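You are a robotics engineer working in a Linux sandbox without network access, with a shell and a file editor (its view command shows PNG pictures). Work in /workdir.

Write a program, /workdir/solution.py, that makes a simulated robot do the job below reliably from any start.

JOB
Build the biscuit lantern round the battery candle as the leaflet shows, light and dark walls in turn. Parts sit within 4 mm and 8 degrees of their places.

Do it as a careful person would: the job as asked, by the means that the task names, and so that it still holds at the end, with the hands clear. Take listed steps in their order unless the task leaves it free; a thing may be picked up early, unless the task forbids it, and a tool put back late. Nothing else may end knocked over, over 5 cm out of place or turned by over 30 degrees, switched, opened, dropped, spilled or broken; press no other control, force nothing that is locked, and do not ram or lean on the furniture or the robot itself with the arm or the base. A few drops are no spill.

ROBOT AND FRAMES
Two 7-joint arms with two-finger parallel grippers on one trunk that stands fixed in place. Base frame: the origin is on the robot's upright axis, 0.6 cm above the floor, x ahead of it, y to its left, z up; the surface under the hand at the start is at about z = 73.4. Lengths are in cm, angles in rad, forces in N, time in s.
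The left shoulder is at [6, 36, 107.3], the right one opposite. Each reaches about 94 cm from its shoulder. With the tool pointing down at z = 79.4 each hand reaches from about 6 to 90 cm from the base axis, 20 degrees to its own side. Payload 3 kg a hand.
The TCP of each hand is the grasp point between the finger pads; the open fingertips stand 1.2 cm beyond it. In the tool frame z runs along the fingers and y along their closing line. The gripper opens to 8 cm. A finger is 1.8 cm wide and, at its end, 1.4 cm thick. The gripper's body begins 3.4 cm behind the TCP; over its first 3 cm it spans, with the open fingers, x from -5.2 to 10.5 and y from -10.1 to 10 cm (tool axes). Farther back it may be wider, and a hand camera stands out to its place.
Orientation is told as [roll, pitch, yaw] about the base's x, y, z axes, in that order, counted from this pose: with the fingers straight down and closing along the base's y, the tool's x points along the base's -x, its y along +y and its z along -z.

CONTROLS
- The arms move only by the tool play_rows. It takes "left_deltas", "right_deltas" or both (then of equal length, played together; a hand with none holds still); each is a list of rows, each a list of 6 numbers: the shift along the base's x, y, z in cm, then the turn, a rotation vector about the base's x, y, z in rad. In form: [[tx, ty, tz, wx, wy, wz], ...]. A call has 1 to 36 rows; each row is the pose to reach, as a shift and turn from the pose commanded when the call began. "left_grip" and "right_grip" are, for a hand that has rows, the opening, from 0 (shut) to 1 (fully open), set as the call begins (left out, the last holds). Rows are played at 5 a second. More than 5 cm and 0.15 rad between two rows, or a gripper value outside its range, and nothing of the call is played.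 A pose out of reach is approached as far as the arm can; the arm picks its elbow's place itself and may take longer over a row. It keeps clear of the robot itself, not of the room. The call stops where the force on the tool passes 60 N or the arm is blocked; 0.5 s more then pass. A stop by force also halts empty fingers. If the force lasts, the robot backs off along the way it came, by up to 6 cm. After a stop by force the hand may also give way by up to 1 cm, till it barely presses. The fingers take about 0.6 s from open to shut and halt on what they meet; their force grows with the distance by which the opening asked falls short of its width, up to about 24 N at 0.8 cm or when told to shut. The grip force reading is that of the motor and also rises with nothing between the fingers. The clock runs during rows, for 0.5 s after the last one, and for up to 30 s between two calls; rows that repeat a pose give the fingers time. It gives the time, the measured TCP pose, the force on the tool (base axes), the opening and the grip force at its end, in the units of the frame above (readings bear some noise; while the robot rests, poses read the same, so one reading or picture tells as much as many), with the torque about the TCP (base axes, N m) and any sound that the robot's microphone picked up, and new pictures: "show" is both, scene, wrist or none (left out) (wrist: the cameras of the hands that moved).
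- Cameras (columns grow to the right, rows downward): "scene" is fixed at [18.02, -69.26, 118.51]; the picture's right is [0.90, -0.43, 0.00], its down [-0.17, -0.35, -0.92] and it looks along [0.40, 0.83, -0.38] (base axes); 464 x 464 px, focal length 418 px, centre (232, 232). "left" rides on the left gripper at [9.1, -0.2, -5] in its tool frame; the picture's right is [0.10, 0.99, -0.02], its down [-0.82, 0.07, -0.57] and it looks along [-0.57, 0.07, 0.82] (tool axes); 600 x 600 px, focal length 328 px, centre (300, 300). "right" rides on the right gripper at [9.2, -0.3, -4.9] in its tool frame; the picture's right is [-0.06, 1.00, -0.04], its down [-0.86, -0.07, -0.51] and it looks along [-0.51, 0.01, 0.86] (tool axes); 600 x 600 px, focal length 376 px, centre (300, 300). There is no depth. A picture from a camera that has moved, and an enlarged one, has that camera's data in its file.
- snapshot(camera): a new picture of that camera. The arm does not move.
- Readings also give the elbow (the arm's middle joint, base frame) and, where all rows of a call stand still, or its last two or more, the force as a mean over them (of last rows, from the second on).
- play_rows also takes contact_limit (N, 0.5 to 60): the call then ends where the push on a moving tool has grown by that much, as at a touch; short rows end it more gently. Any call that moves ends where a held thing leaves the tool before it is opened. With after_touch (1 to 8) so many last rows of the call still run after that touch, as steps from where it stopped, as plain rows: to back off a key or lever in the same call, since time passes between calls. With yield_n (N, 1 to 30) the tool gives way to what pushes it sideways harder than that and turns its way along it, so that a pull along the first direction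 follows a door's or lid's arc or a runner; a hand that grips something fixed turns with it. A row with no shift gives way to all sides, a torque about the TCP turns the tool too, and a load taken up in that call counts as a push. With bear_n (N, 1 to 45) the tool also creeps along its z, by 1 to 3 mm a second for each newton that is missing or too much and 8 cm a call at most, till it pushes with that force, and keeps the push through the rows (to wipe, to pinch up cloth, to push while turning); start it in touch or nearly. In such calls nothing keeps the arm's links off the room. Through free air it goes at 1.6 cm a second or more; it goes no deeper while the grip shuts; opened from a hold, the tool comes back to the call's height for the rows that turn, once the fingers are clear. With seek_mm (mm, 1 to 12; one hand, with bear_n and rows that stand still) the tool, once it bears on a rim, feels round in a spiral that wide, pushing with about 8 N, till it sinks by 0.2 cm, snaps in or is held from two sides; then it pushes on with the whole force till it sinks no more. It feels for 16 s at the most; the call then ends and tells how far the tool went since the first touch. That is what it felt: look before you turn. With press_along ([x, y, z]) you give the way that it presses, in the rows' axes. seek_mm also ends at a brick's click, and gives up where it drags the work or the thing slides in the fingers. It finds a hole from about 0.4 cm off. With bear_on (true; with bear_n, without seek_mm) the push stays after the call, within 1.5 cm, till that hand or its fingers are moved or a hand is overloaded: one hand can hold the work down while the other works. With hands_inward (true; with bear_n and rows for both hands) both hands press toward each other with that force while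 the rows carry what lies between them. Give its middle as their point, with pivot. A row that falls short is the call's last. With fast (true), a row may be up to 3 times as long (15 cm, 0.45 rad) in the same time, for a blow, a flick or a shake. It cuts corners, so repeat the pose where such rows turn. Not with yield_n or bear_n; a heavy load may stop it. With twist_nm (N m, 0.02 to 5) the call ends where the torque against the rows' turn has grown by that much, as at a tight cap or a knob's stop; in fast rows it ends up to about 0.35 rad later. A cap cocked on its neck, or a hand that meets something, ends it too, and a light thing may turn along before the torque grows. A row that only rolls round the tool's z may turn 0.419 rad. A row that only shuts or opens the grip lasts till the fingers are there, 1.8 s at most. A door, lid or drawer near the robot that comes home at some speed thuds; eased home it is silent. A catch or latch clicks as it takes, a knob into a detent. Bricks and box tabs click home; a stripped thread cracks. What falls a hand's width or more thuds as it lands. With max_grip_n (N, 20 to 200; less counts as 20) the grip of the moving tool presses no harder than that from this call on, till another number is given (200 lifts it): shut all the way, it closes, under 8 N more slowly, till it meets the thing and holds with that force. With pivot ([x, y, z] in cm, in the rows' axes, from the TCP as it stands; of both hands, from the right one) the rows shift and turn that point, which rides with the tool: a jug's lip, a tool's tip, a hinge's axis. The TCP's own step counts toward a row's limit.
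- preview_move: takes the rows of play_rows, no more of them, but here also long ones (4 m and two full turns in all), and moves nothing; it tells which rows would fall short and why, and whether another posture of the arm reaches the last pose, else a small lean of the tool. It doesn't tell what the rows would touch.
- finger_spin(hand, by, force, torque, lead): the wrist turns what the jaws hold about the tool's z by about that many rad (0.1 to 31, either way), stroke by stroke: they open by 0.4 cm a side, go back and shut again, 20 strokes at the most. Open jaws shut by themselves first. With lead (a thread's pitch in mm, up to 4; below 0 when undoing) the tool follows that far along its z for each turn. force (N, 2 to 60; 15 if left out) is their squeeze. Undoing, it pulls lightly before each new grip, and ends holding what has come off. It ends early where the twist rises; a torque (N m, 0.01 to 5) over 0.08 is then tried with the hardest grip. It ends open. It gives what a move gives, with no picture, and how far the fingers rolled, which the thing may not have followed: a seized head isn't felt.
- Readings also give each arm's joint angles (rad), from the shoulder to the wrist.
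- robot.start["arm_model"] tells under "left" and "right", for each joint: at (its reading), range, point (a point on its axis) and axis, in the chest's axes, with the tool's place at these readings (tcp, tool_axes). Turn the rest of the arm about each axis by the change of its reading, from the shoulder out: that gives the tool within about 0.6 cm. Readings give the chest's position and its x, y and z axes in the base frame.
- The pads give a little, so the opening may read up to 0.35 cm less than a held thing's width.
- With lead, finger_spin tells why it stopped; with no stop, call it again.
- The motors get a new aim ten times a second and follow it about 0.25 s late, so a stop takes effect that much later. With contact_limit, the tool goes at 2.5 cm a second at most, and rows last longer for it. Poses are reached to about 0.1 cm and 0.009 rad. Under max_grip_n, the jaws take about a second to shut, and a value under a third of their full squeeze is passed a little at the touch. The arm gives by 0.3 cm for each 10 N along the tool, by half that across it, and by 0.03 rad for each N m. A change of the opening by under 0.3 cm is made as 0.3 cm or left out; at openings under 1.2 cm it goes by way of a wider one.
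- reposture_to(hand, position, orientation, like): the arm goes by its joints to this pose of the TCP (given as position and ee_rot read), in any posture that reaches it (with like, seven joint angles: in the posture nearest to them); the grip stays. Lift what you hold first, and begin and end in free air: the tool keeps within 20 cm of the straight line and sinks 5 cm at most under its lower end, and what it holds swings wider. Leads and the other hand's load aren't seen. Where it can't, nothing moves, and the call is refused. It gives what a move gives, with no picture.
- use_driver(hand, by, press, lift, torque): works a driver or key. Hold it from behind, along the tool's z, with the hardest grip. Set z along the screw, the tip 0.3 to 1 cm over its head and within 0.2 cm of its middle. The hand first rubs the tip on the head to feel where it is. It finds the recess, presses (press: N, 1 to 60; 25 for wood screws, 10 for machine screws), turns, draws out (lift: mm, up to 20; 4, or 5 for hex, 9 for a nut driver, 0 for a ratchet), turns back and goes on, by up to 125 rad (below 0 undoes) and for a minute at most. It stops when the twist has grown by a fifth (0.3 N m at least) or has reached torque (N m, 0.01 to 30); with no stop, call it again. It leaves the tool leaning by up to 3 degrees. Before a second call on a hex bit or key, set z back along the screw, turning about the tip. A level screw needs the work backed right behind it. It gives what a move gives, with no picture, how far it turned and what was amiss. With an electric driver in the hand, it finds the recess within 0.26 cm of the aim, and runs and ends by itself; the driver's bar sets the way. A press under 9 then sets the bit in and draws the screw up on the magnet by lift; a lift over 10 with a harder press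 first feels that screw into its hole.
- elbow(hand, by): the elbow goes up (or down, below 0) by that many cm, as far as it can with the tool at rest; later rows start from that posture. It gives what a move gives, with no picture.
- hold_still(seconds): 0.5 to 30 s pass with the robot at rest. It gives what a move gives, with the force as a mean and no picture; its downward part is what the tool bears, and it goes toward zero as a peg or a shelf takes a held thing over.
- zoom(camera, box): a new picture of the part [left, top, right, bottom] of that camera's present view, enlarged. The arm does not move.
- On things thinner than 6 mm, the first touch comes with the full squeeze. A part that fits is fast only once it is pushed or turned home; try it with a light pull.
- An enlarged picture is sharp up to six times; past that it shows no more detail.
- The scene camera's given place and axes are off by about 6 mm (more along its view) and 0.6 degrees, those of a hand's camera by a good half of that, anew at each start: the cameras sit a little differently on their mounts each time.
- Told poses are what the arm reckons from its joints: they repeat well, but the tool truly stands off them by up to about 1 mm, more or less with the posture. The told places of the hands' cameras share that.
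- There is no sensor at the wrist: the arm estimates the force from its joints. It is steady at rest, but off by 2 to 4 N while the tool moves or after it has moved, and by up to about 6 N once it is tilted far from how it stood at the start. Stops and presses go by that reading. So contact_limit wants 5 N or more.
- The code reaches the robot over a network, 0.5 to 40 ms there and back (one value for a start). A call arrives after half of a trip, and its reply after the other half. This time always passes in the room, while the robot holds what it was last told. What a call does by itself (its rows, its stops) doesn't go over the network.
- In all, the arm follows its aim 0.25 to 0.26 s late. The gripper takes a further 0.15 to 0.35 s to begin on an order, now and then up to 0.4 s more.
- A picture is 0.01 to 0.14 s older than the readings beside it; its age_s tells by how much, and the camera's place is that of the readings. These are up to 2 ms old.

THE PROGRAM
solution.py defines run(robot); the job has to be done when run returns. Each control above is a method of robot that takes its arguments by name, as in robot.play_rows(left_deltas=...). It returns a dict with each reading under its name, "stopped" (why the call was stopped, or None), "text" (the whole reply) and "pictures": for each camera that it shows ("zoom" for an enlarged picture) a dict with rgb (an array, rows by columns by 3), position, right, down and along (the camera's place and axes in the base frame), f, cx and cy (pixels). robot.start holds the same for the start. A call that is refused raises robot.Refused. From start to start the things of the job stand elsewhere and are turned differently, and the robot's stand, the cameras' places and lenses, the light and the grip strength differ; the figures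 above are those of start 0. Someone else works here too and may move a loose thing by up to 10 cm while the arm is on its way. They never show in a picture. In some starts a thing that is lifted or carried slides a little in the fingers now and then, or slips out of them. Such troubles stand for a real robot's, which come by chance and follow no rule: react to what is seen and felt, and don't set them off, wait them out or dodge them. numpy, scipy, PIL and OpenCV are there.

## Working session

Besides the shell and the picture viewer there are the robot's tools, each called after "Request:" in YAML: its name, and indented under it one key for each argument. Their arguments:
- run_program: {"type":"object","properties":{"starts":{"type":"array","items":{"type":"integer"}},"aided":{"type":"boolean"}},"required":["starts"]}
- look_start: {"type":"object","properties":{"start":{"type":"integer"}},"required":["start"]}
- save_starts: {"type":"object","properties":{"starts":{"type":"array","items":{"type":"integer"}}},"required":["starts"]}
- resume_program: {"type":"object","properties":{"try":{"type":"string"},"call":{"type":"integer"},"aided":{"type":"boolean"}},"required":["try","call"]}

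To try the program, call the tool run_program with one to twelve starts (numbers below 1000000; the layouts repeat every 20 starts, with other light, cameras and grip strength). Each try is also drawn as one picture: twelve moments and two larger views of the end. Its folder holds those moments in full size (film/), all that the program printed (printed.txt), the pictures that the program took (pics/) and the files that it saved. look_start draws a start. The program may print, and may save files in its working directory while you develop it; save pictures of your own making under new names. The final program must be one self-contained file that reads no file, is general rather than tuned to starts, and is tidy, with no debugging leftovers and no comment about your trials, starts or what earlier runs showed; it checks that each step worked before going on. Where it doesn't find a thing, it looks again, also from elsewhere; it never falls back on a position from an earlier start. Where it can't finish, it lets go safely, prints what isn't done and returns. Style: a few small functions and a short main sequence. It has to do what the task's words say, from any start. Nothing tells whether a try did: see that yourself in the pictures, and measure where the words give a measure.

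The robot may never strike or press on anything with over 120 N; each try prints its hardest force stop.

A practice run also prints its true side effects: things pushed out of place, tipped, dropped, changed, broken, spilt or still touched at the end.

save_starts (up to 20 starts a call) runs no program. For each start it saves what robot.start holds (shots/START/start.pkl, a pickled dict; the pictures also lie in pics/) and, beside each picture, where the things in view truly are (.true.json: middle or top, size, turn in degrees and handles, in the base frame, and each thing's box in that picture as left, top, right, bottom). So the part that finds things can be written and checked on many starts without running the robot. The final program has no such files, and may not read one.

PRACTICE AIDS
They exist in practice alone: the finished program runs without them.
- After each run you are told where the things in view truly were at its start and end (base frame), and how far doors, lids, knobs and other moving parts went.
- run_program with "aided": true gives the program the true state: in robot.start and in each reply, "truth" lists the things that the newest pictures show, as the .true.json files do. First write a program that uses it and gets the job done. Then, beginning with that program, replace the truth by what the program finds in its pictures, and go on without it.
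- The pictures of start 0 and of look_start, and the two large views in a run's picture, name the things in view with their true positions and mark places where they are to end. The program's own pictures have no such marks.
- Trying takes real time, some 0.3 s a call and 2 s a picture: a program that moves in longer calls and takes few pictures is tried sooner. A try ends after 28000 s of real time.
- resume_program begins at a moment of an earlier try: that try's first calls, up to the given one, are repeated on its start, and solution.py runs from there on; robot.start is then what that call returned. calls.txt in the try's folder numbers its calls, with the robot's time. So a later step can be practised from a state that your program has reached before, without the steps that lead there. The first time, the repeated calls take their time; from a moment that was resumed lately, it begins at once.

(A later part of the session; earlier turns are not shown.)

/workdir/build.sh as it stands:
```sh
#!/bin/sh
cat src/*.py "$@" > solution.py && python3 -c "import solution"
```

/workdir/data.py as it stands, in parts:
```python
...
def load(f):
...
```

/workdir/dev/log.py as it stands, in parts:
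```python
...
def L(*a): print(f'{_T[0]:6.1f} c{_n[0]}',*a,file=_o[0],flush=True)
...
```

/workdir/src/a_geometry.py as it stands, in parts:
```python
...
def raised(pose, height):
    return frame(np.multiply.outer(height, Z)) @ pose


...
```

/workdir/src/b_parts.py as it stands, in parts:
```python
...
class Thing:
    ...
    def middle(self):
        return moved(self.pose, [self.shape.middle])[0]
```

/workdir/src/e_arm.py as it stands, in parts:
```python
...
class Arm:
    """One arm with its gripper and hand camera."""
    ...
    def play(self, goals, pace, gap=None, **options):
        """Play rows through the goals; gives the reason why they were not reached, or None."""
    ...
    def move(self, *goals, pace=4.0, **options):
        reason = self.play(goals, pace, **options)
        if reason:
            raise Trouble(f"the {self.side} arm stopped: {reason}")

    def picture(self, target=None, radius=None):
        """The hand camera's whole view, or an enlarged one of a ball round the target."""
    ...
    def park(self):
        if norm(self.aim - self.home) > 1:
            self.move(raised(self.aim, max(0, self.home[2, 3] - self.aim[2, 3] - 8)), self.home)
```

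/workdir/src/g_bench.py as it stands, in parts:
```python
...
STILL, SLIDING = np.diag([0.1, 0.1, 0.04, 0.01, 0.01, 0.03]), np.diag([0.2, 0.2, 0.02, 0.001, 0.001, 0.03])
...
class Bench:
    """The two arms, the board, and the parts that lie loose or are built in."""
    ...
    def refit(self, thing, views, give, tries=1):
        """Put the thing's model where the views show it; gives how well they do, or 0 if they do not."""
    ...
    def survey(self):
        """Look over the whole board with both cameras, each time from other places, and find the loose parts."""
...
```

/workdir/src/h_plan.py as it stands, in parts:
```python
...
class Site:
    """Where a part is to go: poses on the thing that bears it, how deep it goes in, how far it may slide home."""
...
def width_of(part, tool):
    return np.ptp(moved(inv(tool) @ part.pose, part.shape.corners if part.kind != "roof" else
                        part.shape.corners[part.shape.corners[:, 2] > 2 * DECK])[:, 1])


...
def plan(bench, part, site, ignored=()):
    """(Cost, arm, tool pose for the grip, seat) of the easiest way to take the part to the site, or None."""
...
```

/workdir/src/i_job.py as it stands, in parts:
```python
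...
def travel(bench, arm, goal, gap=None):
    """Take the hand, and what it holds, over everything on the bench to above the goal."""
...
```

```bash
cd /workdir && for s in 200 201; do echo == $s; grep -E "GRIP|TROUB" runs/013_start$s/log.txt | sed 's/.*GRIP //' | awk '{ if ($1!=p) print $1,$2,$3; p=$1; print $5,$7,$9,$11,$12,$13,$15}'; done
```

```text
== 200
cand w 3.603
4.50 0.001 0.00 0.9 0.01/0.1 0.01/0.1 0.01/0.2
4.50 0.020 0.00 0.9 -0.01/0.1 -0.01/0.1 -0.01/0.0
4.52 0.017 -0.02 1.1 -0.03/0.0 -0.03/0.0 -0.03/0.1
4.54 0.032 0.06 1.1 0.05/0.1 0.05/0.1 0.05/0.1
4.46 0.081 0.04 1.1 0.03/0.2 0.03/0.1 0.03/0.0
4.52 0.047 0.08 1.1 0.07/0.3 0.07/0.2 0.07/0.5
4.48 0.043 0.02 1.1 0.03/0.1 0.03/0.0 0.03/0.1
4.46 0.066 0.04 1.1 0.03/0.0 0.03/0.2 0.03/0.1
4.54 0.043 0.06 1.1 0.05/0.0 0.05/0.2 0.05/0.0
4.50 0.074 0.10 1.1 0.07/0.7 0.07/0.7 0.07/0.6
4.52 0.073 0.08 1.2 0.07/0.3 0.07/0.4 0.07/0.2
4.46 0.059 0.04 0.9 0.03/0.0 0.03/0.0 0.03/0.0
4.50 0.126 0.10 5.5 0.09/0.9 0.09/0.2 0.09/0.6
4.52 0.118 0.08 1.1 0.07/0.1 0.07/0.1 0.07/0.0
4.52 0.119 0.08 1.4 0.14/19.8 0.14/20.3 0.14/19.7
4.52 0.099 0.08 1.1 0.07/0.0 0.07/0.0 0.07/0.1
4.46 0.144 0.14 1.5 0.14/20.6 0.14/20.4 0.14/20.4
4.52 0.124 0.08 1.1 0.12/20.3 0.14/19.7 0.14/20.1
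4.52 0.103 0.08 5.5 0.07/0.2 0.07/0.5 0.07/0.1
4.46 0.117 0.14 1.2 0.09/1.0 0.09/1.0 0.09/1.0
4.54 0.147 0.16 1.5 0.14/21.0 0.14/20.7 0.14/20.4
4.52 0.107 0.08 5.6 0.07/0.1 0.07/0.0 0.07/0.2
4.46 0.160 0.14 1.3 0.14/20.8 0.14/20.4 0.14/20.1
4.52 0.135 0.18 1.0 0.09/1.8 0.09/1.6 0.09/1.8
4.52 0.126 0.08 5.5 0.07/0.1 0.07/0.7 0.07/0.0
4.48 0.137 0.12 1.1 0.12/20.2 0.14/20.0 0.14/20.4
4.52 0.159 0.18 1.6 0.14/20.6 0.14/20.8 0.14/20.6
4.52 0.151 0.18 1.1 0.12/21.0 0.14/21.3 0.14/20.9
4.48 0.200 0.22 5.5 0.09/2.3 0.09/2.8 0.09/2.9
4.52 0.176 0.18 1.5 0.14/20.4 0.14/20.0 0.14/20.7
4.52 0.193 0.18 1.4 0.14/20.4 0.14/20.7 0.14/20.3
4.46 0.203 0.24 1.3 0.14/20.7 0.14/20.4 0.14/21.0
4.52 0.200 0.18 0.9 0.09/2.0 0.09/1.6 0.09/1.5
4.52 0.185 0.18 1.3 0.14/20.4 0.14/20.5 0.14/20.8
4.52 0.207 0.18 5.5 0.09/1.7 0.09/2.3 0.09/1.7
4.52 0.206 0.18 5.6 0.09/2.1 0.09/1.7 0.09/2.5
4.54 0.213 0.16 0.9 0.09/3.4 0.09/3.6 0.09/3.7
4.52 0.247 0.28 5.5 0.09/3.9 0.09/4.0 0.09/3.2
4.46 0.206 0.24 1.3 0.14/20.1 0.14/20.5 0.14/20.3
4.54 0.256 0.26 5.5 0.09/3.5 0.09/3.4 0.09/3.4
arch w 0.598
1.46 0.060 0.09 1.1 0.01/1.0 0.01/1.0 0.01/1.5
1.50 0.013 -0.00 1.2 -0.01/0.2 -0.01/0.2 -0.01/0.2
1.50 0.032 -0.00 1.1 -0.01/0.0 -0.01/0.0 -0.01/0.1
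1.54 0.032 0.14 0.9 -0.05/0.1 -0.05/0.0 -0.05/0.0
1.52 0.088 0.18 1.1 0.01/2.7 0.01/2.8 0.01/2.8
1.48 0.094 0.04 1.8 0.01/2.7 0.01/2.9 0.01/2.6
1.46 0.097 0.09 1.9 0.01/3.0 0.01/3.2 0.01/2.8
1.48 0.048 0.04 1.2 0.01/0.7 0.01/1.0 0.01/0.8
1.48 0.112 0.04 1.6 0.01/3.3 0.01/2.7 0.01/2.6
1.48 0.071 0.04 0.9 0.05/21.6 0.05/21.2 0.05/21.2
1.46 0.123 0.09 1.6 0.01/3.2 0.01/2.4 0.01/2.4
1.54 0.099 0.14 1.2 0.01/3.1 0.01/3.3 0.01/2.4
1.48 0.127 0.04 1.8 0.01/2.4 0.01/2.4 0.01/2.8
1.48 0.128 0.04 1.6 0.01/3.0 0.01/3.2 0.01/2.7
1.48 0.104 0.04 1.8 0.01/3.0 0.01/3.1 0.01/3.1
1.48 0.108 0.04 1.7 0.01/2.3 0.01/2.8 0.01/3.2
1.54 0.149 0.14 1.6 0.01/1.8 0.01/2.4 0.01/1.1
1.54 0.168 0.14 1.2 0.01/2.2 0.01/2.9 0.01/2.7
1.48 0.158 0.04 1.1 0.01/3.9 0.01/4.7 0.01/5.4
1.48 0.194 0.28 1.1 0.01/4.8 0.01/4.8 0.01/4.7
1.52 0.183 0.18 0.9 0.01/2.9 0.01/3.1 0.01/2.8
1.48 0.205 0.28 0.9 0.01/3.8 0.01/4.6 0.01/4.2
1.46 0.169 0.09 1.0 0.01/5.1 0.01/4.7 0.01/5.1
1.52 0.188 0.18 1.1 0.01/3.2 0.01/2.8 0.01/2.4
1.48 0.165 0.28 1.1 0.01/4.7 0.01/4.4 0.01/4.3
1.52 0.220 0.18 1.6 0.01/4.9 0.01/5.0 0.01/4.5
1.46 0.190 0.09 0.9 0.01/5.4 0.01/5.2 0.01/5.5
1.46 0.185 0.09 1.1 0.01/5.6 0.01/6.0 0.01/6.1
1.46 0.188 0.09 1.1 0.01/6.0 0.01/5.5 0.01/5.8
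1.46 0.234 0.32 1.1 0.01/4.5 0.01/5.0 0.01/4.8
smal w 4.204
5.05 0.018 0.05 1.1 0.04/0.2 0.04/0.1 0.04/0.1
5.15 0.025 0.05 0.9 0.06/0.1 0.06/0.1 0.06/0.0
5.15 0.048 0.05 1.1 0.06/0.1 0.06/0.0 0.06/0.0
5.15 0.105 0.15 1.1 0.13/0.5 0.13/0.5 0.13/0.2
5.09 0.126 0.11 1.1 0.12/0.0 0.12/0.0 0.12/0.1
5.05 0.100 0.05 1.2 0.13/0.2 0.13/0.4 0.13/0.3
5.13 0.137 0.17 0.9 0.15/0.5 0.15/0.6 0.15/0.6
5.11 0.178 0.19 0.9 0.15/0.6 0.15/1.2 0.15/0.7
5.09 0.189 0.21 0.9 0.15/1.1 0.15/1.8 0.15/0.8
5.11 0.199 0.19 1.1 0.15/1.0 0.15/0.7 0.15/1.4
5.09 0.173 0.21 1.2 0.15/1.2 0.15/0.8 0.15/1.2
5.11 0.189 0.19 0.9 0.15/0.5 0.15/1.2 0.15/0.6
roof w 1.405
2.30 0.050 0.01 0.9 0.02/0.1 0.02/0.1 0.02/0.1
2.30 0.035 0.01 1.1 0.02/0.0 0.02/0.0 0.02/0.1
2.28 0.063 0.03 5.6 0.02/0.5 0.02/0.3 0.02/0.3
2.26 0.090 0.05 1.1 0.04/2.3 0.04/1.7 0.04/1.4
2.34 0.089 0.07 1.1 0.14/20.7 0.16/19.9 0.16/20.4
2.32 0.109 0.09 1.9 0.16/20.9 0.16/21.2 0.16/21.0
2.30 0.129 0.11 2.6 0.16/20.2 0.16/21.0 0.16/20.7
2.30 0.123 0.11 1.2 0.04/1.5 0.04/0.9 0.04/1.4
2.34 0.137 0.17 0.9 0.04/2.8 0.06/2.7 0.06/2.5
2.32 0.195 0.19 1.1 0.04/2.6 0.06/2.8 0.06/2.7
2.30 0.173 0.21 0.9 0.04/3.2 0.06/3.1 0.06/2.9
2.30 0.252 0.21 1.1 0.04/3.4 0.06/3.2 0.06/2.7
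== 201
cand w 3.587
4.51 0.036 0.08 1.1 -0.01/0.2 -0.01/0.1 -0.01/0.0
4.49 0.013 -0.00 1.2 -0.01/0.1 -0.01/0.0 -0.01/0.0
4.49 0.025 -0.00 0.9 -0.01/0.0 -0.01/0.0 -0.01/0.1
4.46 0.054 0.03 5.5 0.01/0.1 0.01/0.4 0.01/0.4
4.44 0.079 0.05 1.1 0.09/10.6 0.09/10.6 0.09/10.3
4.49 0.054 0.10 0.9 0.04/1.8 0.04/2.7 0.04/2.3
4.49 0.086 0.10 1.1 0.04/2.6 0.04/2.5 0.04/2.3
4.49 0.089 0.10 1.3 0.16/40.1 0.16/39.5 0.16/39.3
4.51 0.066 0.08 0.9 0.04/0.8 0.04/1.2 0.04/0.9
4.51 0.046 0.08 0.9 0.04/2.5 0.04/2.0 0.04/2.6
4.49 0.078 0.10 1.3 0.04/1.8 0.04/2.4 0.04/2.8
4.49 0.116 0.10 1.3 0.16/40.4 0.16/40.1 0.16/40.1
4.44 0.126 0.15 1.3 0.16/39.7 0.16/40.4 0.16/40.5
4.51 0.091 0.08 1.3 0.16/39.4 0.16/39.8 0.16/39.8
4.46 0.072 0.03 1.3 0.09/10.3 0.09/10.3 0.09/9.8
4.44 0.134 0.15 1.7 0.16/40.1 0.16/39.7 0.16/40.3
4.44 0.094 0.05 1.1 0.04/3.8 0.04/3.4 0.04/3.4
4.54 0.147 0.15 1.4 0.16/40.4 0.16/40.8 0.16/41.0
4.44 0.133 0.15 1.4 0.16/40.2 0.16/39.7 0.16/40.1
4.44 0.116 0.15 0.9 0.16/40.0 0.16/40.3 0.16/40.3
4.46 0.121 0.13 1.4 0.16/40.6 0.16/40.1 0.16/40.1
4.51 0.160 0.18 1.3 0.16/41.7 0.16/41.0 0.16/41.0
4.54 0.134 0.15 1.3 0.16/41.2 0.16/40.0 0.16/40.3
4.51 0.168 0.18 1.1 0.11/21.1 0.16/41.0 0.16/40.6
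4.51 0.146 0.18 1.4 0.16/40.9 0.16/40.4 0.16/41.3
4.54 0.129 0.15 1.4 0.16/40.3 0.16/40.1 0.16/40.1
4.44 0.143 0.15 1.5 0.16/40.8 0.16/40.5 0.16/39.9
4.44 0.136 0.15 1.4 0.16/40.7 0.16/40.6 0.16/40.5
4.44 0.151 0.15 0.9 0.16/41.1 0.16/41.2 0.16/40.7
4.44 0.200 0.25 0.9 0.11/16.5 0.11/16.7 0.11/17.0
4.44 0.199 0.25 1.1 0.13/21.4 0.13/21.0 0.13/20.7
4.51 0.193 0.18 1.3 0.13/20.9 0.13/21.1 0.13/20.5
4.51 0.166 0.18 0.9 0.13/20.2 0.16/41.2 0.16/41.5
4.44 0.190 0.15 0.9 0.11/16.1 0.13/21.0 0.13/20.6
4.54 0.171 0.15 1.1 0.16/40.7 0.16/40.8 0.16/41.3
4.51 0.178 0.18 1.0 0.11/16.3 0.16/41.9 0.16/41.8
4.44 0.192 0.15 1.7 0.13/20.6 0.13/20.3 0.13/20.6
4.51 0.201 0.18 1.1 0.13/20.9 0.13/20.9 0.13/21.1
4.46 0.244 0.23 0.9 0.13/16.3 0.13/20.9 0.13/21.0
4.51 0.237 0.28 1.3 0.13/20.9 0.13/20.7 0.13/20.7
arch w 0.595
1.49 0.038 0.02 0.9 -0.00/0.2 -0.00/0.1 -0.00/0.2
1.49 0.015 0.02 1.1 -0.00/0.4 -0.00/1.0 -0.00/0.4
1.49 0.046 0.02 0.9 -0.00/0.7 -0.00/0.9 -0.00/0.9
1.49 0.048 0.02 1.1 -0.00/1.2 -0.00/1.3 -0.00/1.4
1.49 0.051 0.02 1.1 0.17/36.0 0.17/35.7 0.17/35.9
1.51 0.064 -0.01 0.9 -0.02/0.0 -0.02/0.1 -0.02/0.1
1.51 0.047 -0.01 1.1 -0.05/0.1 -0.05/0.0 -0.05/0.1
1.49 0.069 0.02 1.1 0.02/0.1 0.02/0.0 0.02/0.0
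1.54 0.097 0.14 1.1 0.14/0.5 0.14/0.6 0.14/0.2
1.51 0.097 0.21 0.9 0.14/0.3 0.14/0.4 0.14/0.3
1.51 0.110 0.21 1.1 0.14/0.6 0.14/0.8 0.14/0.7
1.51 0.121 0.21 0.9 0.14/0.9 0.14/0.8 0.14/0.3
1.51 0.140 0.21 1.1 0.14/0.5 0.14/1.2 0.14/1.1
1.51 0.117 0.21 1.1 0.14/0.2 0.14/1.1 0.14/0.6
1.51 0.112 0.21 0.9 0.14/1.2 0.14/1.1 0.14/0.9
1.51 0.154 0.21 1.3 0.14/1.1 0.14/1.0 0.14/0.1
1.51 0.170 0.21 5.5 0.14/0.7 0.14/0.4 0.14/0.7
1.49 0.124 0.02 1.1 0.14/3.3 0.14/3.3 0.14/3.2
1.49 0.138 0.25 0.9 0.14/3.3 0.14/2.7 0.14/2.7
1.49 0.155 0.25 1.1 0.14/2.2 0.14/2.0 0.14/2.3
1.49 0.144 0.25 1.4 0.14/2.3 0.14/2.6 0.14/2.1
1.51 0.171 0.21 0.9 0.14/1.8 0.14/1.3 0.14/2.0
1.51 0.156 0.21 1.1 0.14/1.6 0.14/1.7 0.14/1.8
1.49 0.184 0.25 1.1 0.14/3.8 0.14/3.9 0.14/2.9
1.49 0.224 0.25 1.3 0.22/42.6 0.24/43.3 0.24/42.7
1.54 0.173 0.14 1.1 0.14/0.0 0.14/0.1 0.14/0.0
1.49 0.198 0.25 0.9 0.19/2.0 0.19/1.8 0.19/2.2
1.49 0.203 0.25 1.1 0.19/0.5 0.19/0.3 0.19/0.2
1.51 0.242 0.21 1.1 0.19/0.1 0.19/0.1 0.19/0.0
1.54 0.223 0.14 1.1 0.14/0.2 0.14/0.0 0.14/0.1
smal w 4.166
5.02 0.004 0.05 1.1 0.04/0.9 0.04/0.7 0.04/0.8
5.06 0.071 0.11 1.1 0.07/1.6 0.07/2.1 0.07/1.7
5.06 0.101 0.11 1.1 0.14/9.1 0.14/9.0 0.14/8.7
5.06 0.093 0.11 0.9 0.07/2.2 0.07/1.9 0.07/2.6
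5.09 0.117 0.08 0.9 0.14/8.8 0.14/8.9 0.14/8.9
5.02 0.104 0.15 1.3 0.14/8.2 0.14/8.1 0.14/8.7
5.02 0.158 0.15 1.3 0.74/16.9 0.16/0.0 0.16/0.0
5.02 0.129 0.15 1.1 0.16/0.1 0.16/0.1 0.16/0.1
5.02 0.201 0.25 1.1 0.16/0.0 0.16/0.0 0.16/0.0
5.04 0.204 0.23 1.1 0.23/0.0 0.23/0.1 0.23/0.0
5.02 0.212 0.25 0.9 0.26/0.1 0.26/0.0 0.26/0.0
5.02 0.192 0.15 1.1 0.16/0.0 0.16/0.0 0.16/0.0
roof w 1.406
2.30 0.054 0.01 1.1 0.04/2.6 0.04/2.7 0.04/2.1
2.35 0.028 0.06 0.9 0.02/1.0 0.02/1.8 0.02/1.8
2.33 0.079 0.08 0.9 0.04/2.0 0.04/2.0 0.04/2.4
2.35 0.084 0.06 1.4 0.16/40.8 0.21/38.7 0.21/38.9
2.30 0.129 0.11 0.9 0.11/0.1 0.11/0.2 0.11/0.5
2.26 0.121 0.15 1.1 0.11/1.2 0.14/1.1 0.14/0.9
2.28 0.126 0.13 0.9 0.11/0.4 0.11/0.6 0.11/0.6
2.26 0.141 0.15 1.1 0.11/1.0 0.11/1.0 0.11/0.6
2.26 0.137 0.15 1.1 0.11/1.7 0.11/0.9 0.11/1.3
2.28 0.191 0.23 1.1 0.14/4.5 0.14/4.7 0.14/4.6
2.33 0.228 0.28 1.1 0.16/5.5 0.16/5.1 0.16/5.6
2.33 0.185 0.18 0.9 0.14/2.9 0.14/2.4 0.14/2.5
```

```bash
cd /workdir
cat > dev/exp6.py <<'EOF'
def _run(robot):
    left, right = arms = [Arm(robot, "left"), Arm(robot, "right")]
    left.other, right.other = right, left
    b=Bench(arms);b.survey();rng=np.random.default_rng(int(b.scale*1e5))
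    for kind in 'candle','arch wall','small ring','roof':
        for part in sorted([p for p in b.loose if p.kind==kind],key=lambda p:p.middle[1]):
            r=plan(b,part,Site(b.holders,(inv(b.board)@part.pose)[None],slide=2))
            if r and (kind!='arch wall' or width_of(part,r[2])<2): break
        _,arm,tool,_=r;w=width_of(part,tool);arm.other.park();travel(b,arm,tool,gap=w+1);arm.move(raised(tool,4),raised(tool,4),pace=1.5)
        if not b.refit(part,[arm.picture()],STILL): travel(b,arm,arm.aim);continue
        arm.move(tool,tool,pace=.7)
        def st(): r=_last[0];return f"{w-r[arm.side+'_finger_gap']:.2f}/{r[arm.side+'_finger_force']}"
        def ask(a,wait=False):
            r=robot.play_rows(**{arm.side+'_deltas':[[0]*6],arm.side+'_grip':a/8})
            if wait: r=robot.hold_still(seconds=.8)
            arm.gap=r[arm.side+'_finger_gap'];return st()
        if w<1:
            w=.6*b.scale
            for wide in .2,.3,.4,.5,.8:
                out=[]
                for i in range(6): ask(w+wide);out.append(f'({arm.gap:.2f}) '+ask(w-.025,1))
                L('GRIP',kind,f'w {w:.3f} wide',wide,*out)
        else:
            for step in .22,.2,.185:
                out=[];ask(w+1);ask(w+.25)
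                for i in range(5):
                    if i: ask(arm.gap+.5);ask(arm.gap-.3)
                    out.append(f'({w-arm.gap:.2f}) '+ask(arm.gap-step,1))
                L('GRIP',kind,f'w {w:.3f} step',step,*out)
            ask(arm.gap+.5);ask(w+.25)
            for i in range(3):
                if i: ask(arm.gap+.5);ask(arm.gap-.3)
                ask(arm.gap-.22,1)
        out=[st()];out.append(ask(arm.gap+.06,1))
        out.append(arm.play([raised(tool,3)],.6));out.append(st())
        out.append(arm.play([raised(tool,12),raised(tool,3),raised(tool,12),raised(tool,3)],3));out.append(st())
        arm.play([tool],.5);out.append(st());L('GRIP lift',*out)
        ask(w+.55);arm.play([raised(tool,4)],.7);travel(b,arm,arm.aim)
EOF
./build.sh dev/log.py dev/exp6.py
```

```text
(no output)
```

Request:
run_program:
  starts: [200,201,207]
  aided: true

```text
start 200: the program ran to its end; ended at 570 s after 404 calls; force stops 0; side effects: none; picture: runs/014_start200/film.png
truly, at the start (base frame, cm): battery candle middle [51.1, -8.3, 76.4], turned 148.0 degrees; star wall middle [61.9, 33.8, 79.0], turned -96.0 degrees; arch wall middle [55.2, 32.8, 79.0], turned -93.0 degrees; star wall middle [70.6, 23.1, 79.0], turned -93.0 degrees; arch wall middle [52.6, 22.8, 79.0], turned 103.0 degrees; star wall middle [69.7, 34.0, 79.0], turned 82.0 degrees; arch wall middle [60.7, 21.3, 79.0], turned -75.0 degrees; lantern roof middle [69.7, -15.9, 77.9], turned -80.0 degrees; large ring biscuit middle [47.8, 8.9, 75.3], turned 8.0 degrees; small ring biscuit middle [42.5, -19.7, 74.9], turned -103.0 degrees; meringue dome middle [77.4, 0.8, 75.7], turned 79.0 degrees; cookie pack middle [52.2, -31.3, 75.2], turned -82.0 degrees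; cookie pack middle [68.5, -31.1, 75.2], turned -93.0 degrees; cookie pack middle [57.6, -41.8, 75.2], turned -87.0 degrees; lantern base middle [64.3, 7.3, 76.1], turned -93.0 degrees; wooden parts board middle [62.3, 7.4, 74.7], turned -93.0 degrees
truly, at the end (base frame, cm): battery candle middle [51.2, -8.3, 76.4], turned 148.0 degrees; star wall middle [61.9, 33.8, 79.0], turned -96.0 degrees; arch wall middle [55.2, 32.8, 79.0], turned -93.0 degrees; star wall middle [70.6, 23.1, 79.0], turned -93.0 degrees; arch wall middle [52.6, 22.8, 79.0], turned 103.0 degrees; star wall middle [69.7, 34.0, 79.0], turned 82.0 degrees; arch wall middle [64.7, 22.3, 75.8], turned -75.0 degrees; lantern roof middle [69.7, -15.9, 77.9], turned -81.0 degrees; large ring biscuit middle [47.8, 8.9, 75.3], turned 8.0 degrees; small ring biscuit middle [42.3, -19.8, 74.9], turned -106.0 degrees; meringue dome middle [77.4, 0.8, 75.7], turned 79.0 degrees; crescent topper middle [46.1, -17.2, 77.7], turned 38.0 degrees; cookie pack middle [68.5, -31.1, 75.2], turned -93.0 degrees; lantern base middle [64.3, 7.3, 76.1], turned -93.0 degrees; wooden parts board middle [62.3, 7.4, 74.7], turned -93.0 degrees; cookie pack middle [57.6, -41.8, 75.2], turned -87.0 degrees
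truly, parts that move: brown carton left bottom flap turns from 90 (shut) to 0 (open) degrees: 0 at the start, 0 to 0 on the way, 0 at the end; brown carton front bottom flap turns from 90 (shut) to 0 (open) degrees: 0 at the start, 0 to 0 on the way, 0 at the end

start 201: the program ran to its end; ended at 582 s after 404 calls; force stops 0; side effects: none; picture: runs/014_start201/film.png
truly, at the start (base frame, cm): battery candle middle [79.8, 9.3, 77.7], turned -36.0 degrees; star wall middle [59.9, 33.1, 80.3], turned 85.0 degrees; arch wall middle [66.7, 43.7, 80.3], turned 85.0 degrees; star wall middle [63.7, 37.2, 80.3], turned 80.0 degrees; arch wall middle [55.3, 41.1, 80.3], turned 107.0 degrees; star wall middle [70.2, 44.2, 80.3], turned 81.0 degrees; arch wall middle [73.5, 35.8, 80.3], turned 94.0 degrees; lantern roof middle [79.9, -3.2, 79.2], turned -10.0 degrees; large ring biscuit middle [64.8, 1.9, 76.6], turned 51.0 degrees; small ring biscuit middle [52.5, 9.4, 76.6], turned 43.0 degrees; meringue dome middle [51.4, 15.8, 77.1], turned -40.0 degrees; crescent topper middle [54.9, -9.5, 79.0], turned -3.0 degrees; cookie pack middle [62.3, -18.0, 76.7], turned -96.0 degrees; lantern base middle [69.0, 19.4, 77.4], turned -86.0 degrees; cookie pack middle [55.3, -28.8, 77.3], turned -10.0 degrees; wooden parts board middle [67.0, 19.3, 76.1], turned -86.0 degrees
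truly, at the end (base frame, cm): battery candle middle [79.8, 9.2, 77.7], turned -37.0 degrees; star wall middle [59.9, 33.1, 80.3], turned 85.0 degrees; arch wall middle [66.7, 43.7, 80.3], turned 85.0 degrees; star wall middle [63.7, 37.2, 80.3], turned 80.0 degrees; arch wall middle [55.3, 41.1, 80.3], turned 107.0 degrees; star wall middle [70.2, 44.2, 80.3], turned 81.0 degrees; arch wall middle [73.5, 35.8, 80.3], turned 92.0 degrees; lantern roof middle [79.9, -3.2, 79.2], turned -11.0 degrees; large ring biscuit middle [64.8, 1.9, 76.6], turned 51.0 degrees; small ring biscuit middle [52.5, 9.5, 76.6], turned 43.0 degrees; meringue dome middle [51.4, 15.8, 77.1], turned -40.0 degrees; cookie pack middle [78.4, -19.5, 76.7], turned -97.0 degrees; washing-up liquid middle [94.5, -21.9, 86.0], turned -118.0 degrees; leaflet middle [99.7, 13.0, 88.0], turned -91.0 degrees; lantern base middle [69.0, 19.4, 77.4], turned -86.0 degrees; cookie pack middle [83.8, -28.1, 76.7], turned -85.0 degrees
truly, parts that move: brown carton back bottom flap turns from 90 (shut) to 0 (open) degrees: 0 at the start, 0 to 0 on the way, 0 at the end; brown carton front bottom flap turns from 90 (shut) to 0 (open) degrees: 0 at the start, 0 to 0 on the way, 0 at the end; brown carton left bottom flap turns from 90 (shut) to 0 (open) degrees: 0 at the start, 0 to 0 on the way, 0 at the end

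start 207: the program ran to its end; ended at 551 s after 404 calls; force stops 0; side effects: none; picture: runs/014_start207/film.png
truly, at the start (base frame, cm): battery candle middle [55.1, -11.1, 76.0], turned -64.0 degrees; star wall middle [56.0, 36.5, 78.5], turned 98.0 degrees; arch wall middle [45.4, 29.6, 78.5], turned -81.0 degrees; star wall middle [59.7, 28.8, 78.5], turned -96.0 degrees; arch wall middle [46.8, 36.6, 78.5], turned -84.0 degrees; star wall middle [59.4, 36.8, 78.5], turned 93.0 degrees; arch wall middle [54.8, 30.9, 78.5], turned -82.0 degrees; lantern roof middle [69.3, -10.5, 77.4], turned 49.0 degrees; large ring biscuit middle [41.2, -0.2, 74.7], turned -79.0 degrees; small ring biscuit middle [71.9, 6.7, 75.0], turned -11.0 degrees; meringue dome middle [47.4, 22.3, 75.4], turned 103.0 degrees; crescent topper middle [45.1, -12.9, 77.2], turned -38.0 degrees; folded teal t-shirt middle [53.5, 63.2, 76.2], turned -83.0 degrees; folded teal t-shirt middle [54.2, 62.5, 74.2], turned -86.0 degrees; cookie pack middle [48.2, -25.9, 75.0], turned -91.0 degrees; lantern base middle [58.8, 14.4, 75.8], turned -84.0 degrees
truly, at the end (base frame, cm): battery candle middle [55.2, -11.1, 76.0], turned -65.0 degrees; star wall middle [56.0, 36.5, 78.5], turned 98.0 degrees; arch wall middle [45.5, 29.6, 78.5], turned -82.0 degrees; star wall middle [59.7, 28.8, 78.5], turned -96.0 degrees; arch wall middle [46.8, 36.6, 78.5], turned -84.0 degrees; star wall middle [59.4, 36.8, 78.5], turned 93.0 degrees; arch wall middle [54.8, 30.9, 78.5], turned -82.0 degrees; lantern roof middle [69.4, -10.5, 77.4], turned 49.0 degrees; large ring biscuit middle [41.2, -0.2, 74.7], turned -79.0 degrees; small ring biscuit middle [72.0, 6.9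, 75.0], turned -11.0 degrees; meringue dome middle [47.4, 22.3, 75.4], turned 103.0 degrees; crescent topper middle [45.1, -12.9, 77.2], turned -38.0 degrees; cookie pack middle [68.1, -25.7, 75.0], turned -95.0 degrees; leaflet middle [90.5, 5.1, 86.5], turned -80.0 degrees; cookie pack middle [79.1, -33.4, 76.0], turned 167.0 degrees; cookie pack middle [62.3, -35.0, 75.0], turned -92.0 degrees
truly, parts that move: brown carton left bottom flap turns from 90 (shut) to 0 (open) degrees: 0 at the start, 0 to 0 on the way, 0 at the end; brown carton front bottom flap turns from 90 (shut) to 0 (open) degrees: 0 at the start, 0 to 0 on the way, 0 at the end
```

```bash
cd /workdir && for s in 200 201 207; do echo == $s; grep -E "GRIP|TROUB" runs/014_start$s/log.txt | sed 's/.*GRIP //'; done
```

```text
== 200
candle w 3.606 step 0.22 (-0.29) 0.02/0.1 (-0.19) 0.08/1.2 (-0.11) 0.10/2.1 (-0.11) 0.10/1.8 (-0.11) 0.10/2.2
candle w 3.606 step 0.2 (-0.21) 0.08/0.4 (-0.13) 0.10/1.7 (-0.11) 0.10/2.0 (-0.11) 0.10/1.9 (-0.11) 0.10/2.3
candle w 3.606 step 0.185 (-0.21) 0.08/0.0 (-0.13) 0.10/2.1 (-0.11) 0.10/1.8 (-0.11) 0.10/2.1 (-0.11) 0.10/2.1
lift 0.08/0.1 0.08/0.7 None 0.08/0.2 None 0.08/0.1 0.08/0.6
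arch wall w 0.598 wide 0.2 (0.82) -0.05/0.1 (0.65) -0.05/0.1 (0.65) -0.05/0.1 (0.65) -0.05/0.2 (0.65) -0.05/0.0 (0.65) -0.05/0.0
arch wall w 0.598 wide 0.3 (0.89) -0.01/0.0 (0.82) -0.03/0.0 (0.87) 0.01/1.1 (0.99) -0.01/0.5 (1.01) 0.01/1.2 (0.99) -0.01/0.9
arch wall w 0.598 wide 0.4 (1.01) -0.01/0.5 (1.01) -0.01/0.0 (1.01) -0.01/0.1 (1.01) -0.03/0.1 (1.03) -0.01/0.2 (1.01) -0.05/0.0
arch wall w 0.598 wide 0.5 (1.14) 0.01/2.3 (1.08) -0.01/0.6 (1.10) -0.01/0.1 (1.10) -0.01/0.1 (1.10) -0.01/0.7 (1.10) -0.01/0.0
arch wall w 0.598 wide 0.8 (1.41) -0.01/0.1 (1.41) -0.01/0.1 (1.41) -0.01/0.1 (1.41) -0.01/0.1 (1.41) -0.01/0.0 (1.41) -0.01/0.0
lift -0.01/0.0 -0.01/0.0 None -0.01/0.0 None -0.01/0.0 -0.01/0.1
small ring w 4.189 step 0.22 (-0.26) 0.05/0.1 (-0.14) 0.09/1.2 (-0.12) 0.09/1.6 (-0.10) 0.11/2.0 (-0.10) 0.11/2.2
small ring w 4.189 step 0.2 (-0.20) 0.07/0.7 (-0.12) 0.09/1.7 (-0.10) 0.11/2.1 (-0.10) 0.11/1.5 (-0.10) 0.11/2.1
small ring w 4.189 step 0.185 (-0.20) 0.07/0.7 (-0.12) 0.09/1.0 (-0.10) 0.11/2.4 (-0.10) 0.11/2.0 (-0.10) 0.11/1.9
lift 0.07/0.8 0.07/0.8 None 0.07/0.4 None 0.07/0.4 0.07/0.3
roof w 1.406 step 0.22 (-0.20) 0.04/1.4 (-0.17) 0.04/1.9 (-0.15) 0.04/2.4 (-0.15) 0.04/1.7 (-0.15) 0.04/2.4
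roof w 1.406 step 0.2 (-0.24) 0.02/0.3 (-0.17) 0.04/2.1 (-0.15) 0.04/1.8 (-0.15) 0.04/2.4 (-0.15) 0.04/2.1
roof w 1.406 step 0.185 (-0.24) 0.02/0.4 (-0.17) 0.04/1.3 (-0.15) 0.04/1.6 (-0.15) 0.04/2.4 (-0.15) 0.04/2.1
lift 0.04/2.1 0.04/2.0 None 0.04/1.9 None 0.04/2.2 0.04/1.8
== 201
candle w 3.582 step 0.22 (-0.21) 0.03/1.8 (-0.16) 0.03/3.4 (-0.16) 0.05/4.3 (-0.14) 0.05/4.6 (-0.14) 0.05/4.2
candle w 3.582 step 0.2 (-0.26) 0.03/0.7 (-0.19) 0.03/3.7 (-0.16) 0.03/4.1 (-0.16) 0.05/4.6 (-0.14) 0.05/4.0
candle w 3.582 step 0.185 (-0.26) -0.26/0.2 (-0.45) -0.14/0.1 (-0.36) -0.04/0.1 (-0.26) -0.26/0.0 (-0.45) -0.14/0.1
lift 0.03/4.1 0.03/3.7 None 0.03/4.2 None 0.03/3.8 0.03/4.4
arch wall w 0.594 wide 0.2 (0.86) -0.01/2.2 (0.77) 0.01/2.8 (0.77) 0.01/2.1 (0.77) 0.01/2.1 (0.77) 0.01/2.3 (0.77) 0.01/2.2
arch wall w 0.594 wide 0.3 (0.96) 0.01/2.3 (0.96) -0.03/0.0 (0.84) -0.01/0.3 (0.98) -0.01/1.5 (0.96) 0.01/3.0 (0.96) 0.01/2.4
arch wall w 0.594 wide 0.4 (0.96) -0.01/0.0 (1.01) -0.01/0.6 (0.98) -0.01/1.0 (0.98) -0.01/1.2 (0.98) -0.01/1.0 (0.98) -0.01/1.2
arch wall w 0.594 wide 0.5 (1.08) -0.01/0.9 (1.08) -0.01/0.5 (1.08) -0.01/0.1 (1.10) -0.01/0.1 (1.10) -0.01/0.3 (1.10) -0.01/0.1
arch wall w 0.594 wide 0.8 (1.39) -0.01/0.7 (1.39) -0.01/0.0 (1.39) -0.01/0.1 (1.39) -0.01/0.2 (1.39) -0.01/0.1 (1.39) -0.01/0.8
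lift -0.01/0.8 -0.01/0.1 None -0.01/0.1 None -0.01/0.0 -0.01/0.2
small ring w 4.161 step 0.22 (-0.23) 0.03/1.0 (-0.16) 0.06/2.5 (-0.14) 0.08/4.0 (-0.11) 0.08/4.0 (-0.11) 0.08/4.1
small ring w 4.161 step 0.2 (-0.21) 0.03/2.1 (-0.16) 0.08/3.1 (-0.14) 0.08/3.9 (-0.11) 0.08/4.3 (-0.11) 0.08/4.0
small ring w 4.161 step 0.185 (-0.21) 0.03/1.4 (-0.16) 0.08/2.8 (-0.14) -0.14/0.1 (-0.33) -0.04/0.0 (-0.23) 0.03/0.8
lift 0.08/4.1 0.08/3.8 None 0.08/3.6 None 0.08/3.3 0.08/4.4
roof w 1.404 step 0.22 (-0.26) 0.01/1.6 (-0.18) 0.03/3.4 (-0.16) 0.03/4.0 (-0.16) 0.03/4.4 (-0.16) 0.03/4.2
roof w 1.404 step 0.2 (-0.26) 0.01/1.0 (-0.18) 0.03/3.4 (-0.16) 0.03/4.1 (-0.16) 0.03/4.4 (-0.16) 0.03/4.2
roof w 1.404 step 0.185 (-0.26) 0.01/1.1 (-0.18) 0.03/3.7 (-0.16) 0.03/3.8 (-0.16) 0.03/5.0 (-0.16) 0.03/3.8
lift 0.03/4.2 0.03/4.1 None 0.03/4.4 None 0.06/4.8 0.03/4.0
== 207
candle w 3.361 step 0.22 (-0.24) 0.06/0.4 (-0.14) 0.09/1.5 (-0.10) 0.09/2.2 (-0.10) 0.09/1.7 (-0.10) 0.09/1.9
candle w 3.361 step 0.2 (-0.20) 0.06/0.1 (-0.14) 0.09/1.7 (-0.10) 0.09/2.0 (-0.10) 0.09/2.3 (-0.10) 0.09/1.2
candle w 3.361 step 0.185 (-0.20) 0.06/0.6 (-0.14) 0.09/1.4 (-0.10) 0.09/1.9 (-0.10) 0.09/2.4 (-0.10) 0.09/2.3
lift 0.06/0.8 0.06/0.3 None 0.06/0.9 None 0.06/0.2 0.06/0.5
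arch wall w 0.558 wide 0.2 (0.79) -0.03/0.0 (0.76) -0.00/0.6 (0.73) -0.17/0.1 (0.73) -0.17/0.0 (0.73) -0.17/0.0 (0.73) -0.17/0.0
arch wall w 0.558 wide 0.3 (0.73) -0.17/0.0 (0.73) -0.17/0.1 (0.73) -0.17/0.1 (0.73) -0.17/0.1 (0.73) -0.17/0.2 (0.73) -0.17/0.1
arch wall w 0.558 wide 0.4 (1.02) -0.00/2.8 (0.92) -0.07/0.1 (1.02) -0.07/0.1 (0.86) -0.00/0.5 (0.92) -0.07/0.0 (0.86) -0.00/0.1
arch wall w 0.558 wide 0.5 (1.06) -0.00/0.7 (1.06) -0.00/0.8 (1.06) -0.00/0.5 (1.06) -0.00/0.9 (1.06) -0.00/0.3 (1.06) -0.00/0.8
arch wall w 0.558 wide 0.8 (1.35) -0.00/1.4 (1.35) -0.00/1.2 (1.35) -0.00/1.1 (1.35) -0.00/1.2 (1.35) -0.00/0.7 (1.35) -0.00/0.6
lift -0.00/0.6 -0.00/1.1 None -0.00/0.8 None -0.00/1.1 -0.00/1.0
small ring w 3.921 step 0.22 (-0.24) 0.06/0.1 (-0.14) 0.12/1.4 (-0.07) 0.12/2.1 (-0.07) 0.12/2.0 (-0.07) 0.12/2.1
small ring w 3.921 step 0.2 (-0.27) 0.03/0.0 (-0.17) 0.12/0.6 (-0.11) 0.12/1.6 (-0.07) 0.12/2.0 (-0.07) 0.12/1.8
small ring w 3.921 step 0.185 (-0.27) -0.27/0.0 (-0.47) -0.47/0.1 (-0.67) -0.67/0.1 (-0.87) -0.87/0.0 (-1.06) -0.77/0.1
lift 0.12/1.8 0.12/1.6 None 0.12/1.6 None 0.12/0.9 0.12/1.9
roof w 1.301 step 0.22 (-0.25) 0.01/1.0 (-0.19) 0.01/2.1 (-0.19) 0.01/1.7 (-0.19) 0.01/1.9 (-0.19) 0.01/2.0
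roof w 1.301 step 0.2 (-0.28) 0.01/0.3 (-0.19) 0.01/1.9 (-0.19) 0.01/2.1 (-0.19) 0.01/2.4 (-0.19) 0.01/2.3
roof w 1.301 step 0.185 (-0.28) 0.01/0.3 (-0.19) 0.01/2.0 (-0.19) -0.19/0.1 (-0.38) -0.09/0.1 (-0.28) 0.01/0.5
lift 0.01/2.0 0.01/2.3 None 0.01/2.7 None 0.01/1.9 0.01/1.9
```

```bash
cd /workdir
grep -B4 "fell short" runs/011_start203/log.txt | cut -c1-220 | grep -v GRIP; grep "plan candle" runs/011_start203/log.txt; for s in 200 201 203 207; do grep -E "plan|fell short" runs/009_start$s/log.txt | grep -v None | grep -B1 "play.*fell short" | cut -c1-220; done; tail -5 runs/011_start203/calls.txt; python3 -c "
import pickle,numpy as np
d=pickle.load(open('shots/0/start.pkl','rb'))
for k,v in d['arm_model']['left'].items(): print(k,np.round(v,2).tolist())
print(d['arm_model']['right']['range'],d['arm_model']['right']['axis'])"
```

```text
 295.7 c221   play left {'max_grip_n': 20} miss [0.01 0.04 -0.01 | -0.1 0.0 -0.1] gap 4.55 F [ 0.3 -0.4  2.1] 
 297.4 c223 after [('battery candle', [3.6, 3.6, 3.5], -114.0)]
 299.0 c224 plan roof cost 0.04 right [69.89 -7.38 80.14  0.    0.   -0.    1.11] [69.89 -7.38 80.14  0.    0.   -0.    1.11] 0.2s
 302.5 c225   play left {} miss [3.68 -8.41 8.08 | -27.7 5.3 156.0] gap 4.55 F [0.3 1.3 2.5] it fell short
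 302.5 c225 TROUBLE the left arm stopped: it fell short
 238.2 c170 plan candle cost 1.06 left [38.27 35.42 77.96  0.13 -0.32  0.   -2.77] [38.27 35.42 77.96  0.13 -0.32  0.   -2.77] 0.2s
 730.0 c461 plan star wall cost -0.01 right [52.16 -6.44 82.45  0.01  0.   -0.    0.48] [66.87 11.32 84.34  0.   -0.    0.    0.99] 0.2s
 746.6 c470   play right {} miss [7.95 0.95 0.03 | -0.2 0.2 10.4] gap 0.53 F [ 0.9  1.3 -1.9] it fell short
 645.7 c383 plan arch wall cost -0.19 left [51.69 31.41 83.38 -0.   -0.    0.    1.4 ] [69.66  5.93 83.4   0.   -0.    0.   -0.41] 0.2s
 686.6 c417   play left {'contact_limit': 8} miss [-0.12 -0.03 -0.81 | 0.0 -0.1 0.1] gap 0.37 F [ 0.2  0.1 17.8] it fell short
 688.9 c419   play left {} miss [0.16 -0.01 0.74 | -0.2 -0.2 0.0] gap 0.37 F [ 1.3 -1.   4.7] it fell short
221 295.7 s play_rows
222 297.4 s play_rows
223 297.4 s snapshot
224 299.0 s play_rows
225 302.5 s play_rows
at [0.1, -0.01, 0.04, 2.13, -0.0, 1.02, 0.14]
range [[-2.86, 2.86], [-1.73, 1.73], [-2.86, 2.86], [0.1, 3.04], [-2.86, 2.86], [-0.58, 3.12], [-3.65, 2.08]]
point [[6.0, 36.0, 0.0], [6.0, 36.0, 0.0], [5.7, 36.03, 31.6], [13.87, 34.91, 31.68], [50.55, 29.91, 18.54], [50.55, 29.91, 18.54], [59.26, 28.73, 7.84]]
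axis [[0.0, 0.0, -1.0], [0.09, 1.0, 0.0], [0.01, -0.0, -1.0], [0.14, 0.99, 0.0], [-0.84, 0.11, 0.52], [0.14, 0.99, 0.0], [0.0, -0.0, 1.0]]Traceback (most recent call last):
  File "<string>", line 4, in <module>
    for k,v in d['arm_model']['left'].items(): print(k,np.round(v,2).tolist())
                                                       ~~~~~~~~^^^^^
    return _wrapfunc(a, 'round', decimals=decimals, out=out)
    return _wrapit(obj, method, *args, **kwds)
    result = getattr(arr, method)(*args, **kwds)
numpy._core._exceptions._UFuncOutputCastingError: Cannot cast ufunc 'multiply' output from dtype('float64') to dtype('bool') with casting rule 'same_kind'
```

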